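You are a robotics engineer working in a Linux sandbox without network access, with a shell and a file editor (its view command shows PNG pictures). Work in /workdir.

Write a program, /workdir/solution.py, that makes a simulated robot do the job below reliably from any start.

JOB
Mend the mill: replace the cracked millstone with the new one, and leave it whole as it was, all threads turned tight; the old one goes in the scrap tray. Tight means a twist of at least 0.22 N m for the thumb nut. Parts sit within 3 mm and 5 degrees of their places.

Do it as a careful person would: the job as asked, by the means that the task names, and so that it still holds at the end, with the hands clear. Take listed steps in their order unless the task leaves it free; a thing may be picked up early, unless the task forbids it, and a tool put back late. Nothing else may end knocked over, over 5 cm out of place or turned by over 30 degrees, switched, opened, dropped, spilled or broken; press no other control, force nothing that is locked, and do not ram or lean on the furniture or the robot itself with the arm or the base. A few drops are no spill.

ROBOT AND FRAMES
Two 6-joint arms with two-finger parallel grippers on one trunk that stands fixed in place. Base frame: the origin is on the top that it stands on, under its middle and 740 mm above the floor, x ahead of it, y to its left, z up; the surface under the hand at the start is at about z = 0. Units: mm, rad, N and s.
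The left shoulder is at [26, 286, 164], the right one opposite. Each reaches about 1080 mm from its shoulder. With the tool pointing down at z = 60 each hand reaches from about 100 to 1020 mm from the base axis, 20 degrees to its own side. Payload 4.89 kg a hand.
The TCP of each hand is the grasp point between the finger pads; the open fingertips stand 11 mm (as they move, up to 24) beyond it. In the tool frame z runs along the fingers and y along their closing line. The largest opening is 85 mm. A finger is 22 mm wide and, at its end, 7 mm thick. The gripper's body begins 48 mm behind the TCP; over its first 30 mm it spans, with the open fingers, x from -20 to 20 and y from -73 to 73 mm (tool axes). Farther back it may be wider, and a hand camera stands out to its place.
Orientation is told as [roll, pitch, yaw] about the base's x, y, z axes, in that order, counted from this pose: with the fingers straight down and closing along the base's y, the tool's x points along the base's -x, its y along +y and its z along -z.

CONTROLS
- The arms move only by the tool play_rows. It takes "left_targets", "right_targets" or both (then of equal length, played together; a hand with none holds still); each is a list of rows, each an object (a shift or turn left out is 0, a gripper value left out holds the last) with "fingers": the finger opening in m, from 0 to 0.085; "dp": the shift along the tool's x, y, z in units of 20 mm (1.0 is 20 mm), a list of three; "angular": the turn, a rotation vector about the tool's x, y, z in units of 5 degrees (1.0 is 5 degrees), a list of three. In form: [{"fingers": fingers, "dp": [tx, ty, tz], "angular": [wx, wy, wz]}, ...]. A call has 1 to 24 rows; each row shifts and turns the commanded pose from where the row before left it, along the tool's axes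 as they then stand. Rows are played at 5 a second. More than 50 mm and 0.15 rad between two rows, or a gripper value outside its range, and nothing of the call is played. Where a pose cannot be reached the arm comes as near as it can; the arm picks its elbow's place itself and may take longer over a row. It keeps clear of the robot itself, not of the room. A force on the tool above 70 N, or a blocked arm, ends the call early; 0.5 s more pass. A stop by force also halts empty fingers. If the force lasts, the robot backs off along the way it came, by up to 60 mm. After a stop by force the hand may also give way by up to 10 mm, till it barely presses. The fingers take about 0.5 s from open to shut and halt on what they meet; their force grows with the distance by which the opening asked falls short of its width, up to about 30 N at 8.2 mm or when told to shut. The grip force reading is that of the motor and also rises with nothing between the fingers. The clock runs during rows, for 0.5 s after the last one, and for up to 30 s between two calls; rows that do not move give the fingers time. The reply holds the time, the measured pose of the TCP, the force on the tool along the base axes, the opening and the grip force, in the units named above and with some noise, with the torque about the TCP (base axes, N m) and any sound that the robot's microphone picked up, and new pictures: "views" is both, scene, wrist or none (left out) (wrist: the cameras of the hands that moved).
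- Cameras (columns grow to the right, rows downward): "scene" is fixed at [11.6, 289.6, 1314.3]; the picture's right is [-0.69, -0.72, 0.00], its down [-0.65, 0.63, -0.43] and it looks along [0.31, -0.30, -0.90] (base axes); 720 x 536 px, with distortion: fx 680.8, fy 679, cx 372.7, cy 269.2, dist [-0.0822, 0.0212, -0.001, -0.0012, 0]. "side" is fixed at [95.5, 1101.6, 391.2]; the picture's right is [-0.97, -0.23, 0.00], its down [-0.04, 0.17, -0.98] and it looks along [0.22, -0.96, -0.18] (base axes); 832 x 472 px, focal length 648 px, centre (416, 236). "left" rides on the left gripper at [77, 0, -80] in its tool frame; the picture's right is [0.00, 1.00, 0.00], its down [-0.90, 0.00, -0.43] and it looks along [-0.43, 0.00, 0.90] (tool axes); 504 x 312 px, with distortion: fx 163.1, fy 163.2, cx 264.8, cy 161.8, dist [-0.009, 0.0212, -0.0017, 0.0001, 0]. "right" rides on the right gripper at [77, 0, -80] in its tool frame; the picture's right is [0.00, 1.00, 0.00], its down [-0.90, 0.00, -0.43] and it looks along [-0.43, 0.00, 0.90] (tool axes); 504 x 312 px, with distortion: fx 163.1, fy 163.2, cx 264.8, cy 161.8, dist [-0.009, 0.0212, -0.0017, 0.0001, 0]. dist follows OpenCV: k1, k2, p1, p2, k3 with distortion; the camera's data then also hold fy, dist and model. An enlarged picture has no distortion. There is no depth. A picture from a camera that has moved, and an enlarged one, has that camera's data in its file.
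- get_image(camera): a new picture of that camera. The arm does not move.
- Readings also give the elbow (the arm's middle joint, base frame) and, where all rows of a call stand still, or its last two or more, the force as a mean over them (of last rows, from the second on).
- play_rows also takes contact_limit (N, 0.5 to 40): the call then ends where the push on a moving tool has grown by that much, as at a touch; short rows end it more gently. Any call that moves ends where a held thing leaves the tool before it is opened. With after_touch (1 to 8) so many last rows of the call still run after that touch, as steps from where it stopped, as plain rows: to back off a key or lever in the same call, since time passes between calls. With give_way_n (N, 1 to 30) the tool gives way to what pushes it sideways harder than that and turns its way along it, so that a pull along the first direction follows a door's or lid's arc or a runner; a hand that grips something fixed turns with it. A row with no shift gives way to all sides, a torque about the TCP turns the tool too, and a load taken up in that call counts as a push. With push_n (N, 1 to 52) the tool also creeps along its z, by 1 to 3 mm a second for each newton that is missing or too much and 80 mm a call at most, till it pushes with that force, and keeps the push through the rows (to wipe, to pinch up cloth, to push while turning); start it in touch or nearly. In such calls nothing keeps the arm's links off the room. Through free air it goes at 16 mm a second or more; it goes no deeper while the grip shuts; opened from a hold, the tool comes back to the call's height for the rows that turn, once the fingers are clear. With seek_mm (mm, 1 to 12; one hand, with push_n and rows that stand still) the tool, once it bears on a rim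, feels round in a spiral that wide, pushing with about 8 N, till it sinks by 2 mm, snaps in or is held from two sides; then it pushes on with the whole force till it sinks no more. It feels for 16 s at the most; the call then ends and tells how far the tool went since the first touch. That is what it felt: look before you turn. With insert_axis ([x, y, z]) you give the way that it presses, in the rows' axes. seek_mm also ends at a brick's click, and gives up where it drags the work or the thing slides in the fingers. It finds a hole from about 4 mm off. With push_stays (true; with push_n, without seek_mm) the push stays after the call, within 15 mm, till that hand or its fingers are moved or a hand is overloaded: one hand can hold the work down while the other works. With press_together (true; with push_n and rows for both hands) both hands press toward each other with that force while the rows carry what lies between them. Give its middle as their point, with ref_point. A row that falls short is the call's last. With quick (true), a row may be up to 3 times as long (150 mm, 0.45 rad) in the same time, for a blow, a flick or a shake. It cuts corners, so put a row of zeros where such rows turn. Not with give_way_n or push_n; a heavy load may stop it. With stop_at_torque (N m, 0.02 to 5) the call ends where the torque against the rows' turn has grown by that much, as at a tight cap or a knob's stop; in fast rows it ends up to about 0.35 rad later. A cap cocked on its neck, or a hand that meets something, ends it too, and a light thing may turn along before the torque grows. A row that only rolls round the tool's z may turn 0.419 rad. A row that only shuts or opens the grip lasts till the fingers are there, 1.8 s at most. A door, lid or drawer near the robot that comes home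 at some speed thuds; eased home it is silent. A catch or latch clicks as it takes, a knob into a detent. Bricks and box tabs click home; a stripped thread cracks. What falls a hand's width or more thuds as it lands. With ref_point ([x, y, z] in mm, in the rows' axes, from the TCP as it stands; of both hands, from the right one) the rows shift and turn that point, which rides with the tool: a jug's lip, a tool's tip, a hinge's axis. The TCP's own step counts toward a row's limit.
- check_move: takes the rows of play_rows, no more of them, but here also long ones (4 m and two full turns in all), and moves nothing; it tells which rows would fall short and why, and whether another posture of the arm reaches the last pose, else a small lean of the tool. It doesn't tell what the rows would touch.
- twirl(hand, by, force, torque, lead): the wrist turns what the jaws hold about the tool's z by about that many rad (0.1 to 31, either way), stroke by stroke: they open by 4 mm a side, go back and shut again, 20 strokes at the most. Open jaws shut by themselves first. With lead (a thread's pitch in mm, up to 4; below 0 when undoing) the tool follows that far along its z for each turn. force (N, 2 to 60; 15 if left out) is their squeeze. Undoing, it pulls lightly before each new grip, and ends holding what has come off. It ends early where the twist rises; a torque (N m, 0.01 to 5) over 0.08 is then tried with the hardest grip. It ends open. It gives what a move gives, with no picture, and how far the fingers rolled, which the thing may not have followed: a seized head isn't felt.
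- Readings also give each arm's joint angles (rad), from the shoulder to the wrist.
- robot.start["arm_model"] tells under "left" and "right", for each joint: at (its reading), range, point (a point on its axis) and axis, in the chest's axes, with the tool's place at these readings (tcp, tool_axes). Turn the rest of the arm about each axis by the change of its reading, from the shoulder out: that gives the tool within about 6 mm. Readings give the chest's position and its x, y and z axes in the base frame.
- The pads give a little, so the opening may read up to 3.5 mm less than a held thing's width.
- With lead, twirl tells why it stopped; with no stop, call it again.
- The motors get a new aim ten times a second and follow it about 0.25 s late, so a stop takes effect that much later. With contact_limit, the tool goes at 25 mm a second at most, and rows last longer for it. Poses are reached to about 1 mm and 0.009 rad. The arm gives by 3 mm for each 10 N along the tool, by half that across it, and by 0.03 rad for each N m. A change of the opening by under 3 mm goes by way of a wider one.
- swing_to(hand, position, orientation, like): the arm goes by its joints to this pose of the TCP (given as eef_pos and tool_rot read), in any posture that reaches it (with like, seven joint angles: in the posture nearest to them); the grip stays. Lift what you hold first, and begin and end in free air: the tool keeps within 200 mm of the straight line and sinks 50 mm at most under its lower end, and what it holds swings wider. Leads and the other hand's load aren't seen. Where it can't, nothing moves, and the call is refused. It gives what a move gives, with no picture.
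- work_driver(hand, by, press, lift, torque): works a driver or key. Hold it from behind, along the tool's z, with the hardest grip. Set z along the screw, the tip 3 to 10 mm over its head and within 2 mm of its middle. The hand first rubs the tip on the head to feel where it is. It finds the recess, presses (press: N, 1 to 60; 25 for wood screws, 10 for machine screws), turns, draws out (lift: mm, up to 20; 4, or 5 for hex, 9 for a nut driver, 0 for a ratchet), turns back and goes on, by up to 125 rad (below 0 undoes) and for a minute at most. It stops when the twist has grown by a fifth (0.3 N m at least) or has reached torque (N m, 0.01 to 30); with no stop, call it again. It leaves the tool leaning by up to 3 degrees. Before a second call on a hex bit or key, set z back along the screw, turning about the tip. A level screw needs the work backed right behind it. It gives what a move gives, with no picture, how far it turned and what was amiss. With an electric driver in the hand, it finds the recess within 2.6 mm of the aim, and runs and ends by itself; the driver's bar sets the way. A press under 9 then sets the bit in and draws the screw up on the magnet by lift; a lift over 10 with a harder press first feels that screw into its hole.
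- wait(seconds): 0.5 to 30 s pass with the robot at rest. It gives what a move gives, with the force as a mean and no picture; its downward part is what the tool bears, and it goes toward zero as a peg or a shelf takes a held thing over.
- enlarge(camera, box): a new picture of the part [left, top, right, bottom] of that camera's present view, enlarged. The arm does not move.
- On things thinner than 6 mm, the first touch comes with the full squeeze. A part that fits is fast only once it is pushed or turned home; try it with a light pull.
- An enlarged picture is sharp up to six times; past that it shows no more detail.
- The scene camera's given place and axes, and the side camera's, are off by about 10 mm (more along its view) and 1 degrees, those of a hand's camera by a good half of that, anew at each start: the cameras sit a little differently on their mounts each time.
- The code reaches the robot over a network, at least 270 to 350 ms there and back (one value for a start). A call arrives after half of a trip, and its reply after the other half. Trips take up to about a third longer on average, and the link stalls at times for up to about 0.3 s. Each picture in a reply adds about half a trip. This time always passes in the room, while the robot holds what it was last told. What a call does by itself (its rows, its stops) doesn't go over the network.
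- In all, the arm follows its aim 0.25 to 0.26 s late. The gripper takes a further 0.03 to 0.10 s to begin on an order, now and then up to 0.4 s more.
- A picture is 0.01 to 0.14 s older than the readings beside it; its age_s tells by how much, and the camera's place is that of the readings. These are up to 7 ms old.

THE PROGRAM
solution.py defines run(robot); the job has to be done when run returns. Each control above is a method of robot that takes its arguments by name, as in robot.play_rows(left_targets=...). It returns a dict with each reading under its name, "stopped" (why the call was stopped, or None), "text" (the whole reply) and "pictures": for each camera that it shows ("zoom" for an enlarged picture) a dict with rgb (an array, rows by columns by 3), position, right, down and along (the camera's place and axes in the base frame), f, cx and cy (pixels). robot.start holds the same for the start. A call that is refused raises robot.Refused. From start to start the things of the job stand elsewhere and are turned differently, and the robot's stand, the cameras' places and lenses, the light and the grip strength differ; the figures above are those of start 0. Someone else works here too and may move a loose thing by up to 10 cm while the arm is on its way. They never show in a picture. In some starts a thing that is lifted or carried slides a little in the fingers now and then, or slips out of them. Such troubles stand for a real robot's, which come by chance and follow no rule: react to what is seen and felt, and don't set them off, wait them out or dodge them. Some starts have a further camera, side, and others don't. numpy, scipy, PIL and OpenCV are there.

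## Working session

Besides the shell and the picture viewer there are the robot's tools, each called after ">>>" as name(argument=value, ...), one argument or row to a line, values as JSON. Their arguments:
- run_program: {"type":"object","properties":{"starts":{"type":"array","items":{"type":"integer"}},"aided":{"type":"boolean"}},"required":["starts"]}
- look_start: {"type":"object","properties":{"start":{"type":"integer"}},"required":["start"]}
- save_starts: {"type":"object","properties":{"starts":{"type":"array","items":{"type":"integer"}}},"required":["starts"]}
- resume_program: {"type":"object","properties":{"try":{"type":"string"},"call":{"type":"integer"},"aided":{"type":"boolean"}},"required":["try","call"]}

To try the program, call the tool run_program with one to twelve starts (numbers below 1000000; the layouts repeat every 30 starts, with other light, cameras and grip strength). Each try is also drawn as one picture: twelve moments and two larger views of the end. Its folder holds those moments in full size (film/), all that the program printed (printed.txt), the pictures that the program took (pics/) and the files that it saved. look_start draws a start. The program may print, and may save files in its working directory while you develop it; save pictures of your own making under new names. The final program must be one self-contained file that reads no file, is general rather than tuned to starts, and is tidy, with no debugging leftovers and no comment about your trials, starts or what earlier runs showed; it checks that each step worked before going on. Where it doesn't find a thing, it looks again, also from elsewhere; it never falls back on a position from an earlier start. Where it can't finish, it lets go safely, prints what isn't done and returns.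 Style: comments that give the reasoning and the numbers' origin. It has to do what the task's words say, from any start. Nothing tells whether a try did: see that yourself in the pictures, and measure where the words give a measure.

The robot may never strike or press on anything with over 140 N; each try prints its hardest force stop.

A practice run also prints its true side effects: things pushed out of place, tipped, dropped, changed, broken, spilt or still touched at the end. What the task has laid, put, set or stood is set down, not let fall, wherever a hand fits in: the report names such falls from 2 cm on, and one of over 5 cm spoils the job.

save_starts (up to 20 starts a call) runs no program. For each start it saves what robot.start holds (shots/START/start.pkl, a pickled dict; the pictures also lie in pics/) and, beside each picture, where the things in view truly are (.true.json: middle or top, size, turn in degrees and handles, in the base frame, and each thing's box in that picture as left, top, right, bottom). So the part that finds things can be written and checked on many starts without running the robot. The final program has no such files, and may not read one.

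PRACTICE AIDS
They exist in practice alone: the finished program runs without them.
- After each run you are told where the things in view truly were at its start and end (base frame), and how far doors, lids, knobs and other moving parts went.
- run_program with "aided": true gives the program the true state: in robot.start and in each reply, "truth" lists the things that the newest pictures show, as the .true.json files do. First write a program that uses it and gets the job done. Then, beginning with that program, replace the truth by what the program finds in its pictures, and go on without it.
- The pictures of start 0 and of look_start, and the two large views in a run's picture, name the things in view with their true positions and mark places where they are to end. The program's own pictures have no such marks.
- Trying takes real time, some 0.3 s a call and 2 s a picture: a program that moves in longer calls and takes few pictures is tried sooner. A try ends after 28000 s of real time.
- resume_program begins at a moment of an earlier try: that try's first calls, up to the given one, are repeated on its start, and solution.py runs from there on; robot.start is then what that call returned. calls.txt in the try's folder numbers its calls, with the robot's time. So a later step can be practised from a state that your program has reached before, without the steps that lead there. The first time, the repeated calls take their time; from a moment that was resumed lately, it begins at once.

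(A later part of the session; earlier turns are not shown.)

```bash
cd /workdir && sed -n 1,400p p3.py
```

```text
# ---------------------------------------------------------------- the job

# Heights of the undersides in the whole mill, measured over the table.
SEAT = {OLD_STONE: 46, NEW_STONE: 46, CRANK: 84, NUT: 96}
SAG = motion([0, 0, 2.5, 0, 0.14, 0])  # without the nut the crank hangs by 8 degrees
SPINDLE_TIP = 112
THREAD_TOP = 104           # where the loose nut rests on the thread
LEAD = 1.25 / (2 * np.pi)  # the thread's rise per rad: 8 mm in six turns and a half
# The bare mill as columns: the wooden base with its corners, the pan, the bedstone, the spindle.
MILL = np.array([[x, y, 20, 32] for x in (-58, 58) for y in (-58, 58)]
                + [[0, 0, 20, 90], [0, 0, 42, 81], [0, 0, 46, 53], [0, 0, SPINDLE_TIP, 6]])
LEAFLET_FOOT = 120         # it stands like a roof at least so far behind the spindle, before a wall
LEAFLET_SLOPE = 265 / 96
MAST_ROOM = 110            # nearer to the robot's mast than this, the hand cannot work
TRAY_FLOOR = 4
WRIST_END = 2.8     # the joint's stop is at 3.05 rad
STROKE = 2 * WRIST_END
TIGHT = 0.28        # the 0.22 N m asked for, plus twice the reading's noise
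FIRM = 0.38         # the twist aimed at; the pads slip near 0.55 N m

LOW = 68       # a carried part's underside clears the tallest loose thing, the crank, by 10 mm
TRAVEL = 195   # TCP height at which the empty hand clears even a stone that leans on the spindle
HOVER = 105    # TCP height over a part's underside for a close look
MOST_LEAN = {1: 0.65, -1: 0.95}  # of the hand at the table, with its camera on the low or the high side
# Two sets of poses for a wide look, high over the leaflets. Either shows the whole table.
LOOKOUTS = [(hand_at((230, -150, 400), 0), hand_at((230, 100, 400), 0)),
            (hand_at((200, 0, 380), QUARTER), hand_at((380, -300, 400), -0.8), hand_at((380, 200, 400), 0.8))]
TABLE = (np.arange(0, 560, 5.0), np.arange(-600, 440, 5.0))


def table_grey(views):
    """The commonest colour in front of the robot is the table's."""
    cells = grid(np.arange(60, 400, 5.0), np.arange(-300, 300, 5.0))
    rgb = np.vstack([view.colours(cells[view.sees(cells)]) * view.eye.grey for view in views]) + 1
    hue = rgb / rgb.sum(1, keepdims=True)
    alike = np.ones(len(rgb), bool)
    for _ in range(3):
        distance = np.linalg.norm(hue - np.median(hue[alike], 0), axis=1)
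        alike = distance < np.median(distance)
    return np.median(rgb[alike], 0)


def mill_spots(views):
    """Likely poses of the nut on the mill, best first: only there is brass amid the crank's green.

    Before the camera is calibrated two views may disagree by 12 mm, so each gets a cell of play.
    """
    cells, collar = grid(*TABLE, SEAT[NUT]), replace(CRANK, face=rings(0, 24, 32, 42), ground=rings(0, 110))
    scores = []
    for view in views:  # the crank fills a third of that collar
        score = np.minimum(view.likeness(NUT, cells), 3 * view.likeness(collar, cells)).reshape(len(TABLE[0]), -1)
        scores.append(np.fmax.reduce([np.roll(score, by, (0, 1)) for by in product((-1, 0, 1), repeat=2)]).ravel())
    return [pose(spot) for score, spot in best_places(scores, cells, 3) if score > 0.15]


def lean_of(tool):
    return tilt_of(tool @ FINGERS_DOWN)


def heading_of(tool):
    return yaw_of(tool @ FINGERS_DOWN)


def upright_over(tool):
    return hand_at((*tool[:2, 3], max(tool[2, 3] + 30, TRAVEL)), heading_of(tool))


class Job:
    def __init__(self, robot):
        self.robot = robot
        self.hand, self.left = Hand(robot, "right"), Hand(robot, "left")
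        self.eye = Eye(robot.start["pictures"]["right"], self.hand.pose)
        self.seen = {}       # the last known pose of each part
        self.unsure = set()  # parts that may have fallen or been knocked, and lie anyhow
        self.survey = []     # the latest wide views
        self.blocked = []    # places on the table where setting down has gone wrong
        self.mill = None     # on the spindle's axis at table height, x along the crank
        self.grip = None     # the held part's pose in the tool frame
        self.askew = False   # whether that is a makeshift grip on a part that lay askew
        self.missed = []     # tool poses at which a grip has failed since the last good one
        self.nut_bias = 0.0  # by how much the camera reads the nut too high

    def seat(self, part):
        return raised(self.mill, SEAT[part])

    def on_spindle(self, frame):
        return apart(frame, self.mill) < 6

    def before_leaflet(self, points):
        """The leaflet has pictures of all the parts, so what seems to lie on it does not count."""
        return points[..., 0] < self.mill[0, 3] + LEAFLET_FOOT + 20

    # ------------------------------------------------------------ keeping clear

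    def skyline(self, points, radius, without=None):
        """The height of the tallest known thing within this distance of each point."""
        if self.mill is None:
            return np.zeros(points.shape[:-1])
        columns = [columns_at(self.mill, MILL)]
        for part, frame in self.seen.items():
            if part not in (without, self.hand.held):
                columns.append(columns_at(frame, part.columns))
                columns[-1][:, 2] += part.columns[:, 3] * np.sin(tilt_of(frame)) + part.top * max(0, -frame[2, 2])
        columns = np.vstack(columns)
        gaps = np.linalg.norm(points[..., None, :2] - columns[:, :2], axis=-1) - columns[:, 3]
        tops = np.where(gaps < np.expand_dims(radius, -1), columns[:, 2], 0).max(-1)
        behind = points[..., 0] + radius - self.mill[0, 3] - LEAFLET_FOOT
        return np.maximum(tops, behind * LEAFLET_SLOPE)

    def room(self, tool, gap=85, margin=15, without=None, which=slice(None)):
        """How far the hand is above all known things within the margin round it."""
        balls = self.hand.bulk(tool, gap)[which]
        return (balls[:, 2] - balls[:, 3] - self.skyline(balls[:, :3], balls[:, 3] + margin, without)).min()

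    def awkwardness(self, tool, width, part):
        """Room for the fingers counts most, then an upright hand, then a camera that stands
        toward the robot and so away from the leaflet."""
        crowding = sum(max(0, -self.room(tool, gap, margin, part)) for gap, margin in ((width, 0), (width + PLAY, 3)))
        return 0.05 * crowding + lean_of(tool) + 0.02 * abs(heading_of(tool))

    def way_to(self, goal):
        """Up, across and down. A load stays as low as it safely can, in case it slips."""
        hand, start = self.hand, self.hand.aim
        if apart(start, goal) < 30 and np.linalg.norm(six_of(np.linalg.inv(start) @ goal)[3:]) < 0.3:
            return hand.path(start, goal, 30, 0.14)
        across = [start] + hand.path(start, goal, 22 if hand.held else 45, 0.14)
        needs = []
        for tool in across:
            if hand.held:
                load = place(tool @ self.grip, np.vstack([hand.held.hull[:, :3], np.zeros(3)]))
                lack = np.maximum(LOW, self.skyline(load, 18) + 10) - load[:, 2]
                needs.append(tool[2, 3] + max(lack.max(), 10 - self.room(tool, hand.width)))
            else:
                needs.append(max(TRAVEL, tool[2, 3] + 20 - self.room(tool, margin=25)))
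        for k, tool in enumerate(across):  # climb to each need at a slope of 2
            need = max(need - 2 * apart(tool, other) for need, other in zip(needs, across))
            across[k] = raised(tool, max(0, need - tool[2, 3]))
        way = []
        for a, b in zip([start] + across, across + [goal]):
            if np.abs(a - b).max() > 1e-3:
                way += hand.path(a, b, 45 if apart(a, b) > 1 or not hand.held else 25, 0.145)
        return way

    def can_go(self, goal, *beyond):
        """Whether the goal and the poses beyond it are in reach, with the wrist clear of all things."""
        clear = all(self.room(tool, margin=0, which=WRIST) > 0 for tool in (goal, *beyond))
        return clear and self.hand.reaches(*self.way_to(goal)[3::4], goal, *beyond)

    def go_to(self, goal, *beyond):
        """Go to the goal if that can be done; tells whether it can."""
        possible = self.can_go(goal, *beyond)
        if possible:
            self.hand.follow(self.way_to(goal), None if self.hand.held else 85)
        return possible

    def straighten(self):
        """Up and upright in one: leaning, the wrist would meet the robot on many a way."""
        if lean_of(self.hand.aim) > 0.2:
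            self.hand.move(upright_over(self.hand.aim), step=25)

    # ------------------------------------------------------------ looking

    def view(self, points):
        hand = self.hand
        box = self.eye.box(hand.pose, points) or [0, 0, *map(int, self.eye.size)]
        picture = self.robot.enlarge(camera="right", box=box)["pictures"]["zoom"]
        load = columns_at(self.grip, hand.held.columns) if hand.held else ()
        return View(picture, self.eye, hand.pose, hand.gap, load)

    def look_at(self, frame, radius, height):
        return self.view(np.vstack([frame[:3, 3] + circle(radius, z)[:, :3] for z in (0, height)]))

    def look_out(self, lookouts):
        cells = grid(*(axis[::8] for axis in TABLE))
        self.survey = [self.view(cells) for lookout in lookouts if self.go_to(lookout)]

    def spots(self, views, part, places):
        """Likely poses of the part. Lying anyhow, it may show only as a patch of its colour."""
        patterns, places = [part], places[self.before_leaflet(places)]
        covered = self.skyline(places, 0, part) > 40
        on_mill, places = places[covered], places[~covered]
        if part in self.unsure:
            patterns.append(replace(part, face=rings(part.top, 4), ground=rings(part.top, 1.4 * part.radius)))
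            places = np.vstack([places + z * UP for z in (0, 12, 24)]
                               + [on_mill + z * UP for z in range(32, SPINDLE_TIP + 1, 8)])
        ranks = zip(*(best_places([view.likeness(pattern, places) for view in views], places, 3)
                      for pattern in patterns if views))
        return [pose(spot) for rank in ranks for likeness, spot in rank if likeness > 0.25]

    def sightings(self, part, fresh=False):
        """Likely poses of the part on the whole table: by the latest wide views, then by new ones."""
        if not fresh:
            yield from self.spots(self.survey, part, grid(*TABLE))
        for lookouts in LOOKOUTS:
            self.look_out(lookouts)
            yield from self.spots(self.survey, part, grid(*TABLE))

    def guesses(self, part):
        """Where to look for the part: where it was, then round about that, then anywhere."""
        last = self.seen[part]
        if part not in self.unsure:
            yield last
        # Someone may have moved it by 100 mm, and what falls may roll. Two views tell its height.
        views, x, around = [], np.clip(last[0, 3], 220, self.mill[0, 3] + 30), pose((*last[:2, 3], 0))
        for y in last[1, 3] + np.array([-70, 70]):
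            if any(self.go_to(hand_at((x, y, 280), yaw)) for yaw in (0, 0.8, -0.8)):
                views.append(self.look_at(around, 230 + part.radius / 2, 100))
        yield from self.spots(views, part, near(around, 220, 6))
        yield from self.sightings(part, fresh=True)

    def hover(self, frame, height, yaws):
        """Bring the hand over this pose, at the first of these yaws that is in reach."""
        for yaw in yaws:
            tool = hand_at((*frame[:2, 3], height), yaw)
            if self.go_to(raised(tool, max(0, 8 - self.room(tool)))):
                return True
        return False

    def examine(self, part, guess):
        """The exact pose of a part that lies flat near the guess, or None. It counts once two
        looks agree on it, since someone may be moving it."""
        height = max(guess[2, 3] + HOVER, LOW + self.grip[2, 3] if self.hand.held else 0)
        for _ in range(5):
            yaws = sorted(wrap(yaw_of(guess) + part.turns), key=abs) + [0, 0.8, -0.8]
            if not self.hover(guess, height, yaws):
                return None
            view = self.look_at(guess, 65 if part is CRANK else part.radius + 18, part.top)
            frame, likeness, found = pinpoint(view, part, guess, 24)
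            if likeness < 0.35:
                return None
            if apart(frame, guess) < 4:  # a stone at the wrong height shows a third of its outline
                return frame if found > 0.48 or part is TRAY else None
            guess = frame
        return None

    def examine_fallen(self, part, guess):
        """The pose of a part that lies anyhow near the guess, or None, from three sides."""
        for _ in range(2):
            views = [self.look_at(guess, 1.3 * part.radius + 25, 2 * part.top) for yaw in (-QUARTER, 0, QUARTER)
                     if self.hover(guess, max(TRAVEL, guess[2, 3] + HOVER + 30), (yaw, yaw + 0.7, yaw - 0.7))]
            if len(views) < 2:
                return None
            frame, found = lying(views, part, guess[:3, 3] + part.top * UP)
            middle = place(frame, part.middle)
            shape = np.mean([shape_score(view, part, frame[None], 1.5) for view in views])
            if shape < 0.4 or not self.before_leaflet(middle):
                return None
            if shape + found > 1.25:  # 1.35 and more at the part's true pose, 1.1 at most at others
                floor = min((0, TRAY_FLOOR, SEAT[part]), key=lambda z: abs(z - frame[2, 3]))
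                if tilt_of(frame) > 0.08 or abs(frame[2, 3] - floor) > 3:
                    return frame
                flat = pose((*frame[:2, 3], floor), yaw_of(frame))
                closer = self.examine(part, flat)
                return flat if closer is None else closer
            guess = pose(middle - part.top * UP)  # perhaps the views missed a piece of it
        return None

    def locate(self, part):
        for guess in self.guesses(part):
            frame = (self.examine_fallen if part in self.unsure else self.examine)(part, guess)
            if frame is not None:
                if part is NUT and frame[:3, 2] @ self.seen[NUT][:3, 2] < -0.5:
                    frame = frame @ TURNED_OVER  # no look tells its faces apart, so it is as it was left
                self.seen[part] = frame
                return frame
        if part is not TRAY:
            self.unsure.add(part)
        raise Setback(f"the {part.name} is nowhere to be seen")

    def check_grip(self):
        """See how the held part sits between the fingers; it may have slid."""
        part = self.hand.held
        view = self.look_at(self.hand.pose @ self.grip, min(part.radius, 46) + 16, part.top)
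        view.load = ()
        grip, found = in_hand(view, part, self.grip)
        if found > 0.55:
            self.grip = grip

    def nut_height(self, expected):
        """The height of the nut on the spindle, seen slantwise from between the open fingers."""
        guess = raised(self.mill, expected)
        view = self.look_at(guess, 26, NUT.top)
        frame = best_of(view, NUT.outline, [raised(guess, z) for z in np.arange(-9, 9, 0.4)], 0.5)
        frame, found = fit([view], NUT.outline, frame, (0.02, 0.02, 3, 0.001, 0.001, 0.001), (1.0, 0.7))
        if found < 0.4:
            self.unsure.add(NUT)
            raise Setback("the thumb nut is not square on the spindle")
        self.seen[NUT] = raised(self.mill, frame[2, 3] - self.nut_bias)
        return self.seen[NUT][2, 3]

    def crank_turn(self, views, axis):
        """The yaw of the crank under the seated nut."""
        crank = best_turn(views[0], CRANK, pose((*axis, SEAT[CRANK])), 1.0)
        uncovered = HUB[np.abs(HUB[:, :2]).max(1) > NUT.radius]
        return yaw_of(fit(views, uncovered, crank, (0.3, 0.3, 0.3, 0.001, 0.001, 0.1))[0])

    # ------------------------------------------------------------ carrying

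    def grips_for(self, part, frame):
        """Ways to take the part, best first, as (the tool's pose on it, width, makeshift or not).

        A part that leans far is taken by a round piece with the hand pitched, so that the hand
        leans one way as it takes the part and the other way as it stands it up. Costs are in rad.
        """
        ways = [(0.1 * (turn > 0 and part is CRANK), grip_on(part.hold, turn), part.hold[2], False)
                for turn in ((0, np.pi) if part is CRANK else part.turns)]
        downhill, tilt = np.arctan2(-frame[2, 1], -frame[2, 0]), tilt_of(frame)
        turns, pitches = np.arange(-8, 8) * np.pi / 8, np.arange(0.05, np.clip(tilt + 0.2, 0.7, 2), 0.3)
        for turn, pitch, side in product(turns, pitches, (1, -1)):
            grip = grip_on(part.round_hold, downhill + turn + QUARTER * (1 - side), side * pitch)
            may_topple = pitch - MOST_LEAN[side] > 0.65  # the crank tips over at 0.85 rad
            cost = 0.35 + 0.6 * pitch + 0.5 * abs(turn) * np.sin(tilt) + may_topple
            ways.append((cost, grip, part.round_hold[2], True))
        if part is CRANK:
            ways += [(2, grip, width, True) for grip, width in ARM_GRIPS]
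        if part is NUT and tilt > 2.3:  # upside down: the hand's whole swing first stands it on its rim
            ways = [(0, TURNED_OVER @ grip_on(NUT.hold, turn, side * lean), NUT.hold[2], True)
                    for turn in turns for side, lean in MOST_LEAN.items()]
        ways = [way for way in ways if lean_of(frame @ way[1]) < 1.05]
        if part.stony and tilt > 2.3:  # upside down it leans on its hub, with one side of its ring raised
            ways = [(0, pose(yaw=downhill + np.pi + turn) @ grip, part.top, True)
                    for turn in np.linspace(-1.2, 1.2, 9) for grip in RING_GRIPS]
            ways = [way for way in ways if self.room(frame @ way[1], part.top + PLAY, 0, part) > 0]

        def total(way):
            tool = frame @ way[1]
            misses = sum(np.linalg.norm(tool[:3, 3] - miss[:3, 3]) < 20 and abs(tool[:3, 1] @ miss[:3, 1]) > 0.9
                         for miss in self.missed)
            return way[0] + self.awkwardness(tool, way[2], part) + 0.8 * misses

        return [way[1:] for way in sorted(ways, key=total)]

    def close_in(self, part, grasp, width, within=4):
        """From above, bring the open fingers before the part and slide them in beside it."""
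        hand, ready = self.hand, grasp @ pose(-22 * UP)
        self.unsure.add(part)
        hand.open(width)
        if not hand.feel(ready[2, 3] - hand.aim[2, 3]):
            hand.settle(ready)
            if hand.feel(22, along=grasp[:3, 2]):
                hand.move(hand.aim @ pose(-2 * UP))  # the fingertips advance as they shut
        if np.linalg.norm(hand.pose[:3, 3] - grasp[:3, 3]) > within:
            raise Setback(f"the fingers met something over the {part.name}")

    def take(self, part, grip, width, askew=False):
        self.hand.grip(part, width)
        self.grip, self.askew, self.missed = np.linalg.inv(grip), askew, []
        self.unsure.add(part)

    def pick(self, part, frame):
        for grip, width, askew in self.grips_for(part, frame):
            grasp = frame @ grip
            ready = grasp @ pose(-22 * UP)
            above = raised(ready, max(frame[2, 3] + HOVER - ready[2, 3], 8 - self.room(ready), 15))
            if self.go_to(above, ready, grasp, upright_over(grasp)):
                self.missed.append(grasp)
                self.close_in(part, grasp, width, 9 if askew else 5)
                self.take(part, grip, width, askew)
                return self.lift()
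        self.unsure.add(part)
        if part.stony and tilt_of(frame) > 2.9:
            self.topple(part, frame)
        raise NoGrip(part)

    def topple(self, part, frame):
        """A stone that balances on its hub offers no grip. A press on its ring makes it lean: into
        the tray if it stands there, else away from the arm."""
        middle, tray = frame[:3, 3], self.seen[TRAY]
        toward = tray[:2, 3] - middle[:2] if 25 < apart(frame, tray) < 100 else middle[:2] - self.hand.base
        if self.go_to(hand_at(middle + 44 * unit(np.r_[toward, 0]) + (TIP + 15) * UP, 0)):
            self.hand.follow([self.hand.aim], fingers=0)
            self.hand.feel(-35, step=3, limit=10)

    def lift(self):
        """Off the spindle warily, since a part that leans may bind on it."""
        hand, part, load = self.hand, self.hand.held, self.hand.pose @ self.grip
        rise = SPINDLE_TIP + 8 - load[2, 3] + min(part.radius, 52) * np.sin(tilt_of(load))
        if apart(load, self.mill) < 60 and rise > 0 and hand.feel(rise, limit=part.weight + 12):
            raise Setback(f"the {part.name} binds on the spindle")
        if lean_of(hand.aim) > 0.9:
            hand.move(raised(hand.aim, 30), step=15)  # over the tray's rim
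            self.straighten()

    def fetch(self, part):
        """Get the part into the hand by its proper grip."""
        if not self.hand.held:
            self.pick(part, self.locate(part))
        if self.askew:
            self.set_aside()
            self.fetch(part)

    def tool_for(self, frame):
        return frame @ np.linalg.inv(self.grip)

    def height_over(self, frame):
        return (self.hand.pose @ self.grip)[2, 3] - frame[2, 3]

    def tools_for(self, frame):
```

```bash
cd /workdir && sed -n 400,800p p3.py
```

```text
    def tools_for(self, frame):
        """The tool poses that put the held part at this pose or one like it, best first."""
        part, on_part = self.hand.held, np.linalg.inv(self.grip)
        if any(np.allclose(on_part, grip) for grip, _ in ARM_GRIPS):
            on_part = hand_at((40, 0, 40), 0)  # by its arm, the crank is only moved into the open
        # Where the hand would lean too far, the part is left to tip the rest of the way by itself.
        up = on_part[2, :3]  # in the tool's axes, where the camera is at +x
        excess = max(0, lean_of(on_part) - MOST_LEAN[1 if up[0] < -0.1 else -1])
        if excess:
            on_part = on_part @ motion(np.r_[TIP * UP, excess * unit(np.cross(up, UP))]) @ pose(-TIP * UP)
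            on_part = raised(on_part, -min(0, place(on_part @ self.grip, part.hull[:, :3])[:, 2].min()))
        tools = [frame @ pose(yaw=turn) @ on_part for turn in part.turns]
        return sorted(tools, key=lambda tool: self.awkwardness(tool, self.hand.width, part))

    def landing(self, frame, height):
        """The best of those that the hand can come down to and leave again. A part in a makeshift
        grip may swing, and then the hand comes down by 30 mm more."""
        reserve = 30 if self.askew else 10
        return next((tool for tool in self.tools_for(frame)
                     if self.can_go(raised(tool, height), raised(tool, -reserve), upright_over(tool))), None)

    def bring(self, frame, height):
        """Carry the held part to so high over this pose, or one like it; returns where it is."""
        tool = self.landing(frame, height)
        if tool is None or not self.go_to(raised(tool, height)):
            raise Setback(f"the place for the {self.hand.held.name} is out of reach")
        return raised(tool, height) @ self.grip

    def let_go(self, frame):
        self.seen[self.hand.held] = frame
        self.unsure.discard(self.hand.held)
        self.hand.open(self.hand.width)

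    def set_down(self, frame):
        """Lower the held part until the surface at this pose bears it, then let go."""
        hand, part = self.hand, self.hand.held
        above = self.bring(frame, LOW)
        if self.askew:
            return self.put_down_here()
        self.check_grip()
        hand.move(self.tool_for(above))
        if not hand.feel(12 - LOW):
            hand.settle(self.tool_for(raised(above, 9 - LOW)), within=1.5)
            hand.feel(-22, step=1.5, limit=part.weight / 2 + 3)
        if self.height_over(frame) > 8:
            raise Setback(f"something is in the way of the {part.name}")
        self.let_go(raised(above, -LOW))

    def put_down_here(self):
        """Lower the held part onto whatever is under it, pressing enough to swing it flat."""
        hand, part = self.hand, self.hand.held
        hand.feel(-(hand.pose @ self.grip)[2, 3] - 8, step=3, limit=part.weight + 6)
        self.let_go(hand.pose @ self.grip)
        self.unsure.add(part)
        hand.withdraw()
        self.straighten()

    def clearance(self, part):
        """A map of the table: the distance from each cell to the nearest thing but this part."""
        cells = grid(*TABLE)
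        taken = np.ones(len(cells), bool)
        for view in self.survey:
            # The table is grey and not dark. What any view shows as table is table.
            rgb = view.colours(cells)
            taken &= ~(view.sees(cells) & (np.ptp(rgb, axis=1) < 0.25 * rgb.mean(1)) & (rgb.mean(1) > 0.45))
        # The mill's pan and the new stone pass for grey, and the hand needs room beside tall things.
        taken |= (self.skyline(cells, 10, part) > 0) | (self.skyline(cells, 40, part) > 100)
        taken |= cells[:, 0] > self.mill[0, 3] + 90
        for spot, radius in [(np.zeros(3), MAST_ROOM)] + [(spot[:3, 3], 30) for spot in self.blocked]:
            taken |= np.linalg.norm(cells - spot, axis=1) < radius
        free = np.pad(~taken.reshape(len(TABLE[0]), -1), 2).astype(np.uint8)
        free = cv2.morphologyEx(free, cv2.MORPH_CLOSE, np.ones((3, 3)))  # the cracks between the planks
        return 5 * cv2.distanceTransform(free, cv2.DIST_L2, 5)[2:-2, 2:-2]

    def free_spot(self):
        """A clear patch of table near the mill for the held part."""
        part = self.hand.held
        cells, clearance = grid(*TABLE), self.clearance(part)
        needs = np.vstack([part.columns + (0, 0, 0, 10), (0, 0, 0, 45)])  # 45: half the open hand's width
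        options = []
        for turn in np.arange(-3, 5) * QUARTER / 2 if part is CRANK else (0,):
            yaw = yaw_of(self.mill) + turn
            spare = np.min([map_coordinates(clearance, (cells - cells[0] + middle)[:, :2].T / 5, order=1) - need
                            for *middle, need in columns_at(pose(yaw=yaw), needs)], axis=0)
            # A short way, some room to spare, little turning, and not at the foot of the robot's mast.
            cost = np.linalg.norm(cells - self.mill[:3, 3], axis=1) - 8 * np.minimum(spare, 15)
            cost += 25 * abs(turn) + np.maximum(0, 170 - cells[:, 0])
            cost[spare < -5] = np.inf
            for _ in range(6):
                best = cost.argmin()
                options.append((cost[best], pose(cells[best], yaw)))
                cost[np.linalg.norm(cells - cells[best], axis=1) < 50] = np.inf
        for cost, frame in sorted(options, key=lambda option: option[0]):
            tool = self.landing(frame, LOW) if cost < np.inf else None
            if tool is not None and self.room(tool, self.hand.width + PLAY, 5) > -6:
                return frame
        raise Setback(f"there is no room on the table for the {part.name}")

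    def set_aside(self):
        spot = self.free_spot()
        self.blocked.append(spot)
        self.set_down(spot)
        self.blocked.pop()

    def slide_on(self, seat):
        """Lower the held part over the spindle until it rests at this pose, and let go."""
        hand, part = self.hand, self.hand.held
        drop = SPINDLE_TIP + 10 - seat[2, 3]
        above = self.bring(seat, drop)
        # The chamfers catch about 2 mm, so further tries go round the first at that distance.
        for offset in ((0, 0), (0, 0), (1.8, 0), (-1.8, 0), (0, 1.8), (0, -1.8)):
            self.check_grip()
            hand.settle(self.tool_for(above @ pose((*offset, 0))), within=0.5)
            for _ in range(4):
                if not hand.feel(-min(self.height_over(seat) + 10, 28), step=2):
                    hand.feel(-(self.height_over(seat) + 10), step=3, limit=6)
                if self.height_over(seat) < 3:
                    return self.let_go(raised(above, -drop))
                # It bears on an edge: press, and give way to the side at the arm's 6.7 N a mm.
                hand.move(raised(hand.aim, -2))
                hand.move(shifted(hand.aim, hand.rest() * (1, 1, 0) / 6.7))
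            hand.move(raised(hand.aim, -self.height_over(above)), step=8)
        self.askew = True  # the grip may not be what it seems, so the next try takes a fresh one
        raise Setback(f"the {part.name} does not go onto the spindle")

    # ------------------------------------------------------------ the thread

    def reach_for_nut(self, height, wrist):
        """Put the open fingers round the nut on the spindle, with the wrist wound to this angle."""
        hand, width = self.hand, NUT.hold[2]
        grasp = pose((*self.mill[:2, 3], height), hand.yaw_for(self.mill[:3, 3], wrist)) @ grip_on(NUT.hold)
        if apart(hand.aim, grasp) < 5 and abs(hand.aim[2, 3] - grasp[2, 3]) < 12:
            hand.open(width)
            hand.roll(hand.wrist - wrist, grasp[2, 3] - hand.aim[2, 3])
            if apart(hand.pose, grasp) > 1.2 or lean_of(hand.aim) > 0.01:
                hand.settle(grasp)
        elif self.go_to(raised(grasp, TRAVEL - grasp[2, 3])):
            self.close_in(NUT, grasp, width)
        else:
            raise Stuck("the thumb nut is out of reach")

    def take_nut(self):
        self.take(NUT, grip_on(NUT.hold), NUT.hold[2])

    def unscrew(self):
        """Undo the nut stroke by stroke, rising with the thread, until a light pull lifts it."""
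        hand, height = self.hand, min(self.seen[NUT][2, 3], THREAD_TOP)
        for _ in range(14):  # the thread takes seven strokes
            self.reach_for_nut(height, WRIST_END)
            if height == SEAT[NUT]:
                self.nut_bias += self.nut_height(height) - height
            self.take_nut()
            rise = min(LEAD * STROKE, THREAD_TOP + 0.5 - height)
            hand.roll(STROKE, rise)
            height += rise
            self.seen[NUT] = raised(self.mill, height)
            if height > THREAD_TOP - 1:
                if hand.read("torque")[2] < -0.15:  # caught in the thread's mouth; turning in frees it
                    hand.roll(-3.5)
                    hand.roll(3.5)
                aim, before = hand.aim, hand.pose
                hand.feel(8, step=1.5, limit=6)
                if hand.pose[2, 3] - before[2, 3] > 3.5:
                    return self.lift()
                hand.move(aim)
        raise Setback("the thumb nut does not come off")

    def run_down(self):
        """Screw the nut down until it bears. The camera tells how many turns are left."""
        hand, height = self.hand, self.seen[NUT][2, 3]
        for _ in range(14):
            self.reach_for_nut(height, -WRIST_END)
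            height = self.nut_height(height)
            self.take_nut()
            if height > THREAD_TOP - 1:  # some 3 N on it help the thread to start
                hand.move(raised(hand.aim, -1))
            # A stop comes late, so the last 1.5 rad (0.3 mm, the camera's error) go slowly.
            quick = np.clip((height - SEAT[NUT]) / LEAD - 1.5, 0, STROKE)
            borne = quick > 0 and hand.roll(-quick, -quick * LEAD, stop_at_torque=0.2)
            if not borne and quick < STROKE:
                borne = hand.roll(quick - STROKE, (quick - STROKE) * LEAD, rate=0.14, stop_at_torque=0.2)
            if borne and height - STROKE * LEAD < SEAT[NUT] + 0.6:
                return
            height = max(SEAT[NUT], height - STROKE * LEAD)
        raise Setback("the thumb nut does not run down its thread")

    def tighten(self):
        """Turn on in small steps, and return the twist reached. It grows by some 2 N m a rad, so a
        step overshoots by 0.1 N m. It is read as each step ends, before the pads creep."""
        hand, twists = self.hand, [0.0]
        for _ in range(60):
            if hand.wrist > WRIST_END:
                self.reach_for_nut(SEAT[NUT], 0)
                self.take_nut()
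            hand.roll(-0.05)
            twists.append(hand.read("torque")[2])
            # One reading may be a jolt, so it takes two; or six, where the pads slip short of the aim.
            if min(twists[-2 if twists[-1] > FIRM else -6:]) > TIGHT:
                self.let_go(self.seat(NUT))
                return twists[-1]
        raise Setback(f"the thumb nut takes only {twists[-1]:.2f} N m")

    # ------------------------------------------------------------ the steps

    def clear_the_view(self):
        """Both hands go up over the leaflets; the left one on round its base, away from the work."""
        left = self.left
        left.rise_to(430)
        for bearing in np.linspace(0.2, 2.2, 5):
            direction = np.array([np.cos(bearing), np.sin(bearing)])
            left.move(hand_at((*(left.base + 360 * direction), 430), bearing + 0.3), step=48)
        self.hand.rise_to(400)

    def find_mill(self):
        """Find the nut on the mill, and learn from it how the camera sits."""
        for lookouts in LOOKOUTS:
            self.look_out(lookouts)
            if self.survey:
                self.eye.grey = table_grey(self.survey)
                if any(self.calibrate(guess) for guess in mill_spots(self.survey)):
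                    return
        raise Setback("the mill is nowhere to be seen")

    def find_the_rest(self):
        """Note roughly where the tray and the new stone are, so as to keep clear of them."""
        for part in (TRAY, NEW_STONE):
            guess = next(self.sightings(part), None)
            if guess is None:
                raise Setback(f"the {part.name} is nowhere to be seen")
            view = min(self.survey, key=lambda view: apart(view.tool, guess))
            self.seen[part] = pinpoint(view, part, guess, 15)[0]

    def calibrate(self, guess):
        """Look at the seated nut from all round. It stands still, so whatever it seems to move by
        is the camera's mounting error. False if there is no nut at the guess."""
        hand, views, pixels = self.hand, [], []
        # Four turns of the hand show the sideways errors; other heights and offsets the rest.
        for ahead, side, z, yaw in ((0, 0, 280, 0), (0, 60, 230, 0), (0, 0, 190, -QUARTER),
                                    (60, 0, 230, QUARTER), (0, 0, 190, QUARTER), (0, 0, 190, 2.6)):
            goal = pose((*guess[:2, 3], z), yaw) @ hand_at((ahead, side, 0), 0)
            if not hand.reaches(goal, raised(goal, 30)):  # with some reach in reserve
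                continue
            hand.move(goal)
            view = self.look_at(guess, 45, NUT.top)
            # The camera may sit some 15 mm off along its view, so the nut is tried at three sizes.
            frame, likeness, found = max((pinpoint(view, NUT, raised(guess, by), 28, (5, 5, 5, 0.02, 0.02, 0.01))
                                          for by in (-18, 0, 18)), key=lambda result: result[2])
            if likeness > 0.5 and found > 0.6:
                guess = guess if views else pose((*frame[:2, 3], guess[2, 3]))
                views.append(view)
                pixels.append(view.project(place(frame, NUT.top * UP)))
            elif not views:
                return False
        if len(views) < 4:
            return False

        def residuals(unknown):
            top = np.r_[unknown[6:], SEAT[NUT] + NUT.top]
            misses = [(view.project(top, view.camera @ motion(unknown[:6])) - pixel) * view.grain(pose(top))
                      for view, pixel in zip(views, pixels)]
            # A view is good to 0.15 mm; the mount is stated to be off by some 6 mm and 0.01 rad.
            return np.r_[np.concatenate(misses) / 0.15, unknown[:3] / 6, unknown[3:6] / 0.01]

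        answer = least_squares(residuals, np.r_[np.zeros(6), guess[:2, 3]], x_scale="jac")
        if np.std(answer.fun[:-6]) > 6:
            return False
        self.eye.mount = self.eye.mount @ motion(answer.x[:6])
        self.mill = pose((*answer.x[6:], 0), self.crank_turn(views, answer.x[6:]))
        self.seen.update({part: self.seat(part) for part in (NUT, CRANK, OLD_STONE)})
        return True

    def take_off_nut(self):
        if not self.hand.held:
            frame = self.locate(NUT) if NUT in self.unsure else self.seen[NUT]
            if self.on_spindle(frame) and frame[2, 3] < THREAD_TOP + 2:
                self.unscrew()
            else:
                self.pick(NUT, frame)
        self.set_aside()

    def take_off_crank(self):
        if not self.hand.held:
            self.pick(CRANK, self.locate(CRANK) if CRANK in self.unsure else self.seat(CRANK) @ SAG)
        self.set_aside()

    def scrap_old_stone(self):
        with suppress(NoGrip):  # it may have fallen where it belongs
            self.fetch(OLD_STONE)
            self.set_down(raised(self.locate(TRAY), TRAY_FLOOR))
        stone = self.locate(OLD_STONE)
        middle = place(np.linalg.inv(self.locate(TRAY)) @ stone, OLD_STONE.middle)
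        if abs(middle).max() > 50:  # the tray's floor is 150 mm wide
            raise Setback("the cracked millstone is not in the tray")

    def fit_new_stone(self):
        self.fetch(NEW_STONE)
        self.slide_on(self.seat(NEW_STONE))
        frame = self.locate(NEW_STONE)
        if apart(frame, self.mill) > 3 or abs(frame[2, 3] - SEAT[NEW_STONE]) > 3:
            raise Setback("the new millstone is not seated on the spindle")

    def fit_crank(self):
        self.fetch(CRANK)
        self.slide_on(self.seat(CRANK))

    def fit_nut(self):
        if not self.hand.held:
            frame = self.locate(NUT)
            if not (self.on_spindle(frame) and tilt_of(frame) < 0.1 and frame[2, 3] < THREAD_TOP + 2):
                self.pick(NUT, frame)
        if self.hand.held:
            self.fetch(NUT)
            self.slide_on(raised(self.mill, THREAD_TOP))
            # The wrong way up it finds no thread and drops 6 mm, onto the crank.
            if self.nut_height(THREAD_TOP) < THREAD_TOP - 3.5:
                self.seen[NUT] = self.seen[NUT] @ TURNED_OVER
                self.unsure.add(NUT)
                raise Setback("the thumb nut is upside down")
        self.run_down()
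        twist = self.tighten()
        if abs(self.nut_height(SEAT[NUT]) - SEAT[NUT]) > 1.2:
            raise Setback("the thumb nut is not down on the crank")
        print(f"The thumb nut is tight at {twist:.2f} N m.")

    def inspect(self):
        self.hand.rise_to(TRAVEL)
        turn = self.crank_turn([self.look_at(self.seat(CRANK), 70, CRANK.top)], self.mill[:2, 3])
        off = abs(np.degrees(wrap(turn - yaw_of(self.mill))))
        if off > 5:
            raise Stuck(f"the crank stands {off:.0f} degrees from where it was")

    # ------------------------------------------------------------ when things go wrong

    def recover(self, setback):
        """Get clear for the next try. What is caught on the spindle or its thread stays there."""
        hand = self.hand
        if isinstance(setback, Slip):
            self.seen[setback.part] = pose((*hand.pose[:2, 3], 0))
        if hand.held:
            load = hand.pose @ self.grip
            if apart(load, self.mill) < 60 and load[2, 3] < SPINDLE_TIP:
                self.put_down_here()
        if not hand.held:
            hand.withdraw()
        self.straighten()
        if not hand.held:
            hand.rise_to(TRAVEL)

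    def leave(self):
        """Set down what is still held, on a free spot if need be, and raise the hand."""
        hand = self.hand
        for put_away in (self.set_aside, self.put_down_here):
            with suppress(Setback, Stuck, self.robot.Refused):
                if hand.held:
                    self.straighten()
                    put_away()
        with suppress(Setback, self.robot.Refused):
            hand.rise_to(300)

    def persist(self, name, step):
        setback = None
        for _ in range(10):
            try:
                if setback:
                    self.recover(setback)
                return step()
            except Setback as new:
                setback = new
                print(f"Could not {name}: {setback}.")
        with suppress(Setback):
            self.recover(setback)
        raise Stuck("ten tries failed")


def run(robot):
    job = Job(robot)
    steps = [("move the arms out of the way", job.clear_the_view),
             ("find the mill", job.find_mill),
             ("find the scrap tray and the new millstone", job.find_the_rest),
             ("take off the thumb nut", job.take_off_nut),
             ("take off the crank", job.take_off_crank),
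             ("put the cracked millstone in the scrap tray", job.scrap_old_stone),
             ("fit the new millstone", job.fit_new_stone),
             ("fit the crank", job.fit_crank),
             ("screw the thumb nut tight", job.fit_nut),
             ("check the mill", job.inspect)]
    try:
        while steps:
            job.persist(*steps[0])
            steps.pop(0)
        print("The mill is mended.")
    except (Stuck, robot.Refused) as reason:
        print(f"Stopped: {reason}. Not done: {', '.join(name for name, _ in steps)}.")
    job.leave()
```

```bash
cd /workdir && cat dev.py over.py sm.py vw.py; ls runs | tail -20
```

```text
# ======== development shim
import pickle, functools, traceback, builtins
np.set_printoptions(precision=2, suppress=True, linewidth=220)
LOG = open("log.txt", "w"); DEPTH = [0]; CTX = {}; NV = [0]
def log(*a): builtins.print("  " * DEPTH[0], *a, file=LOG, flush=True)
def print(*a):
    log("PRINT", *a)
    if isinstance(a[0], str) and a[0][0].isupper(): builtins.print(*a)
def fmt(x):
    if isinstance(x, np.ndarray) and x.shape == (4, 4):
        if x[2, 2] > -0.2: return "<%.1f %.1f %.1f|y%.0f t%.0f>" % (*x[:3, 3], np.degrees(yaw_of(x)), np.degrees(tilt_of(x)))
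        R = x[:3, :3] if x[2, 2] > 0 else (x @ FINGERS_DOWN)[:3, :3]
        return "<%.1f %.1f %.1f|%.1f %.1f %.1f>" % (*x[:3, 3], *Rotation.from_matrix(R).as_euler("xyz", degrees=True))
    if isinstance(x, Part): return x.name.split()[0 if "stone" in x.name else -1]
    if isinstance(x, View): return "v%d" % x.n
    if isinstance(x, (tuple, list)): return "(" + " ".join(map(fmt, x[:3])) + ")"
    if isinstance(x, (float, np.floating)): return "%.2f" % x
    if isinstance(x, (Job, Hand)): return ""
    if isinstance(x, np.ndarray) and x.size > 6: return "."
    return str(x)
def state():
    h = CTX["job"].hand
    return "t%.0f %s F%s g%.1f" % (h.reply["clock"], fmt(h.pose), h.read("ft_force").round(0), h.gap)
def traced(f, nest=False, st=False):
    @functools.wraps(f)
    def g(*a, **k):
        head = f.__name__ + " " + " ".join(fmt(x) for x in a if fmt(x)) + " " + " ".join("%s=%s" % (n, fmt(v)) for n, v in k.items())
        if nest: log(head, "[" + state() + "]"); DEPTH[0] += 1
        try: r = f(*a, **k)
        except Exception as e:
            log("!!", f.__name__, repr(e), state()); raise
        finally:
            if nest: DEPTH[0] -= 1
        if not nest: log(head, "->", fmt(r), state() if st else "")
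        return r
    return g
for n in "find_mill find_the_rest take_off_nut take_off_crank scrap_old_stone fit_new_stone fit_crank fit_nut locate pick set_down slide_on recover look_out tighten inspect put_down_here close_in".split():
    if hasattr(Job, n): setattr(Job, n, traced(getattr(Job, n), nest=True))
for n in "free_spot nut_height calibrate crank_turn".split(): setattr(Job, n, traced(getattr(Job, n)))
for n in "feel grip rest".split(): setattr(Hand, n, traced(getattr(Hand, n), st=True))
for n in "pinpoint in_hand".split(): globals()[n] = traced(globals()[n])
_lying = lying
def lying(views, part, spot):
    f, found = _lying(views, part, spot)
    log("lying", fmt(views), fmt(part), spot, "->", fmt((f, found, float(np.mean([shape_score(v, part, f[None], 1.5) for v in views])))))
    return f, found
_reaches = Hand.reaches
def reaches(self, *g):
    r = _reaches(self, *g)
    if not r: log("unreachable", fmt(g[-1]))
    return r
Hand.reaches = reaches
_view = Job.view
def view(self, points):
    class Spy:
        def __init__(s, r): s.r = r
        def enlarge(s, **k): s.rep = s.r.enlarge(**k); return s.rep
    real = self.robot; self.robot = spy = Spy(real)
    try: v = _view(self, points)
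    finally: self.robot = real
    v.n = NV[0]; NV[0] += 1
    T = [t for t in spy.rep.get("truth", []) if "centre" in t and t["name"] in ("thumb nut", "mill crank", "new millstone", "cracked millstone", "scrap tray")]
    pickle.dump(dict(pic=spy.rep["pictures"]["zoom"], tool=v.tool, gap=v.gap, load=np.array(v.load), mount=self.eye.mount, grey=self.eye.grey, truth=T, mill=self.mill), open("v%03d.pkl" % v.n, "wb"))
    for t in T:
        key = (t["centre"], t["yaw"], t["tilt"])
        if CTX.get(t["name"]) != key: CTX[t["name"]] = key; log("~truth v%d" % v.n, t["name"], t["centre"], t["yaw"], t["tilt"], t["foot_top_z"])
    return v
Job.view = view
_init = Job.__init__
def init(self, robot): _init(self, robot); CTX["job"] = self
Job.__init__ = init
_run = run
def run(robot):
    try: _run(robot)
    except Exception:
        log(traceback.format_exc()); builtins.print(traceback.format_exc()[-600:])
    log("END", state(), fmt(CTX["job"].mill))
_follow = Hand.follow
def follow(self, *a, **k):
    try: return _follow(self, *a, **k)
    finally:
        for l in self.reply["text"].split("\n"):
            if not l.startswith(("left_", "right_", "right joints", "left joints", "clock", "chest", "stopped in row", "stops so far", "truth", "hardest press")) and l.strip(): log("TEXT", l[:160])
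Hand.follow = follow
_roll = Hand.roll
def roll(self, angle, *a, **k):
    r = _roll(self, angle, *a, **k)
    if r or abs(angle) < 1: log("roll %.2f" % angle, r, "q %.2f" % self.wrist, "Tz", self.read("torque")[2])
    return r
Hand.roll = roll

# ======== dev only: stand the new stone on its rim, push it over, and recover it
def _over(self):
    hand, part = self.hand, NEW_STONE
    rng = np.random.default_rng(int(self.robot.start["pictures"]["right"]["rgb"].sum()) + OVER["seed"])
    for trial in range(OVER["n"]):
        cells, clear = grid(*TABLE), self.clearance(part).ravel()
        room = lambda p: map_coordinates(clear.reshape(len(TABLE[0]), -1), ((p - cells[0])[:2] / 5)[:, None], order=1)[0]
        self.persist("fetch", lambda: self.fetch(part))
        ok = np.flatnonzero((clear > 50) & (cells[:, 0] > 120) & (np.linalg.norm(cells - self.mill[:3, 3], axis=1) < 330) & (cells[:, 1] < self.mill[1, 3] + 200))
        for _ in range(3000):
            b = rng.uniform(0, 6.28); B = np.array([np.cos(b), np.sin(b), 0]); spot = cells[rng.choice(ok)]
            if min(room(spot + 70 * B), room(spot + 115 * B)) < 50: continue
            grip = grip_on(part.round_hold, b + np.pi, -0.95); grasp = pose(spot) @ grip
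            assert grasp[:3, 2] @ B > 0.5
            arc = [moves_about(spot + 52 * B, Rotation.from_rotvec([np.cross(UP, B) * a]))[0] @ grasp for a in np.linspace(0.08, 1.57, 20)]
            if min(self.room(t, 53, 10, part, WRIST) for t in [grasp] + arc) > 10 and self.room(grasp, 53, 5, part) > 0 and self.can_go(raised(grasp, 60), grasp, *arc[::4], arc[-1], upright_over(arc[-1])): break
        else: print("No place."); return
        self.persist("place", lambda: (self.fetch(part), self.set_down(pose(spot))))
        frame = pose(self.locate(part)[:3, 3]); grasp = frame @ grip; ready = grasp @ pose(-22 * UP)
        self.go_to(raised(ready, 60))
        self.close_in(part, grasp, 38, 9); self.take(part, grip, 38, True)
        hand.follow([shifted(t, frame[:3, 3] - spot) for t in arc])
        hand.open(38); hand.withdraw(); self.straighten()
        rim = frame[:3, 3] + 65 * B + 52 * UP
        log("DROP on rim", rim, "hub toward", np.degrees(wrap(b)).round())
        self.seen[part] = pose(rim * (1, 1, 0))
        if trial >= OVER["rim"]:
            start = hand_at(rim - 30 * B + (40 + TIP) * UP, wrap(b, np.pi))
            self.go_to(raised(start, 80)); hand.follow([hand.aim], fingers=0); hand.move(start)
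            hand.move(shifted(start, 40 * B), step=8); hand.rise_to(TRAVEL)
        self.unsure.add(part)
        t0 = hand.reply["clock"]
        self.persist("recover", lambda: self.fetch(part))
        print("Recovered in %.0f s." % (hand.reply["clock"] - t0))
Job.take_off_nut = _over
for n in "take_off_crank scrap_old_stone fit_new_stone fit_crank fit_nut inspect".split(): setattr(Job, n, lambda self: None)
"""short summary of a dev log: drops, searches, picks, setbacks"""
import sys,re,glob
for d in sys.argv[1:]:
    print('==',d); lasttruth={}; show=False
    for l in open(d+'/log.txt'):
        s=l.strip()
        if s.startswith('~truth'):
            m=re.match(r'~truth v\d+ (.*?) (\[.*)',s); lasttruth[m[1]]=m[2]
        elif s.startswith('lying'):
            m=re.match(r'lying (\(.*?\)) (\w+) .*-> (.*)',s)
            t=[v for k,v in lasttruth.items() if m[2] in k]
            print('  lying',m[1],m[2],m[3],'| true',t[0] if t else '')
        elif s.startswith(('DROP','PRINT','Traceback','TEXT')) and 'hardest press' not in s and 'slipped out' not in s: print(' ',s[:150])
        elif 'slipped out' in s and s.startswith('PRINT'): print('  slip:',s[16:60])
        elif s.startswith('close_in'):
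            m=re.match(r'close_in (\w+) (<.*?\|(\S+) (\S+) \S+>) (\d+)',s)
            if m and abs(float(m[3]))+abs(float(m[4]))>12: print('  grasp',m[1],m[2],m[5])
import sys,re,glob,pickle,numpy as np,cv2,mont
exec(open('p1.py').read())
PARTS={p.name:p for p in (NUT,CRANK,OLD_STONE,NEW_STONE,TRAY)}
np.set_printoptions(precision=2,suppress=True,linewidth=200)
def lv(d,n):
    x=pickle.load(open(f'{d}/v{n:03d}.pkl','rb'));e=Eye.__new__(Eye);e.mount=x['mount'];e.grey=x['grey']
    v=View(x['pic'],e,x['tool'],x['gap'],x['load'] if isinstance(x['load'],np.ndarray) else ());v.x=x;return v
def draw(v,outline=None,T=None,label=''):
    im=v.x['pic']['rgb'][...,::-1].copy()
    if T is not None:
        P=place(T,outline[:,:3])
        for q,s in zip(v.project(P),v.sees(P)): cv2.circle(im,tuple(int(round(a)) for a in q*4),5,(255,0,255) if s else (255,255,0),-1,cv2.LINE_AA,2)
    cv2.putText(im,label,(4,22),0,.8,(0,255,255),2);return im
if __name__=='__main__':
    ims=[]
    for a in sys.argv[1:]:
        if not a[0].isdigit(): d=a;continue
        ims.append(draw(lv(d,int(a)),label=a))
    mont.mont(ims,min(4,len(ims)),'v/a.png')
028_start36
028_start37
028_start38
028_start39
029_start30
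029_start40
029_start41
029_start42
029_start43
029_start44
029_start45
029_start46
029_start47
029_start48
029_start49
029_start50
030_start4
030_start8
031_start43
031_start45
```

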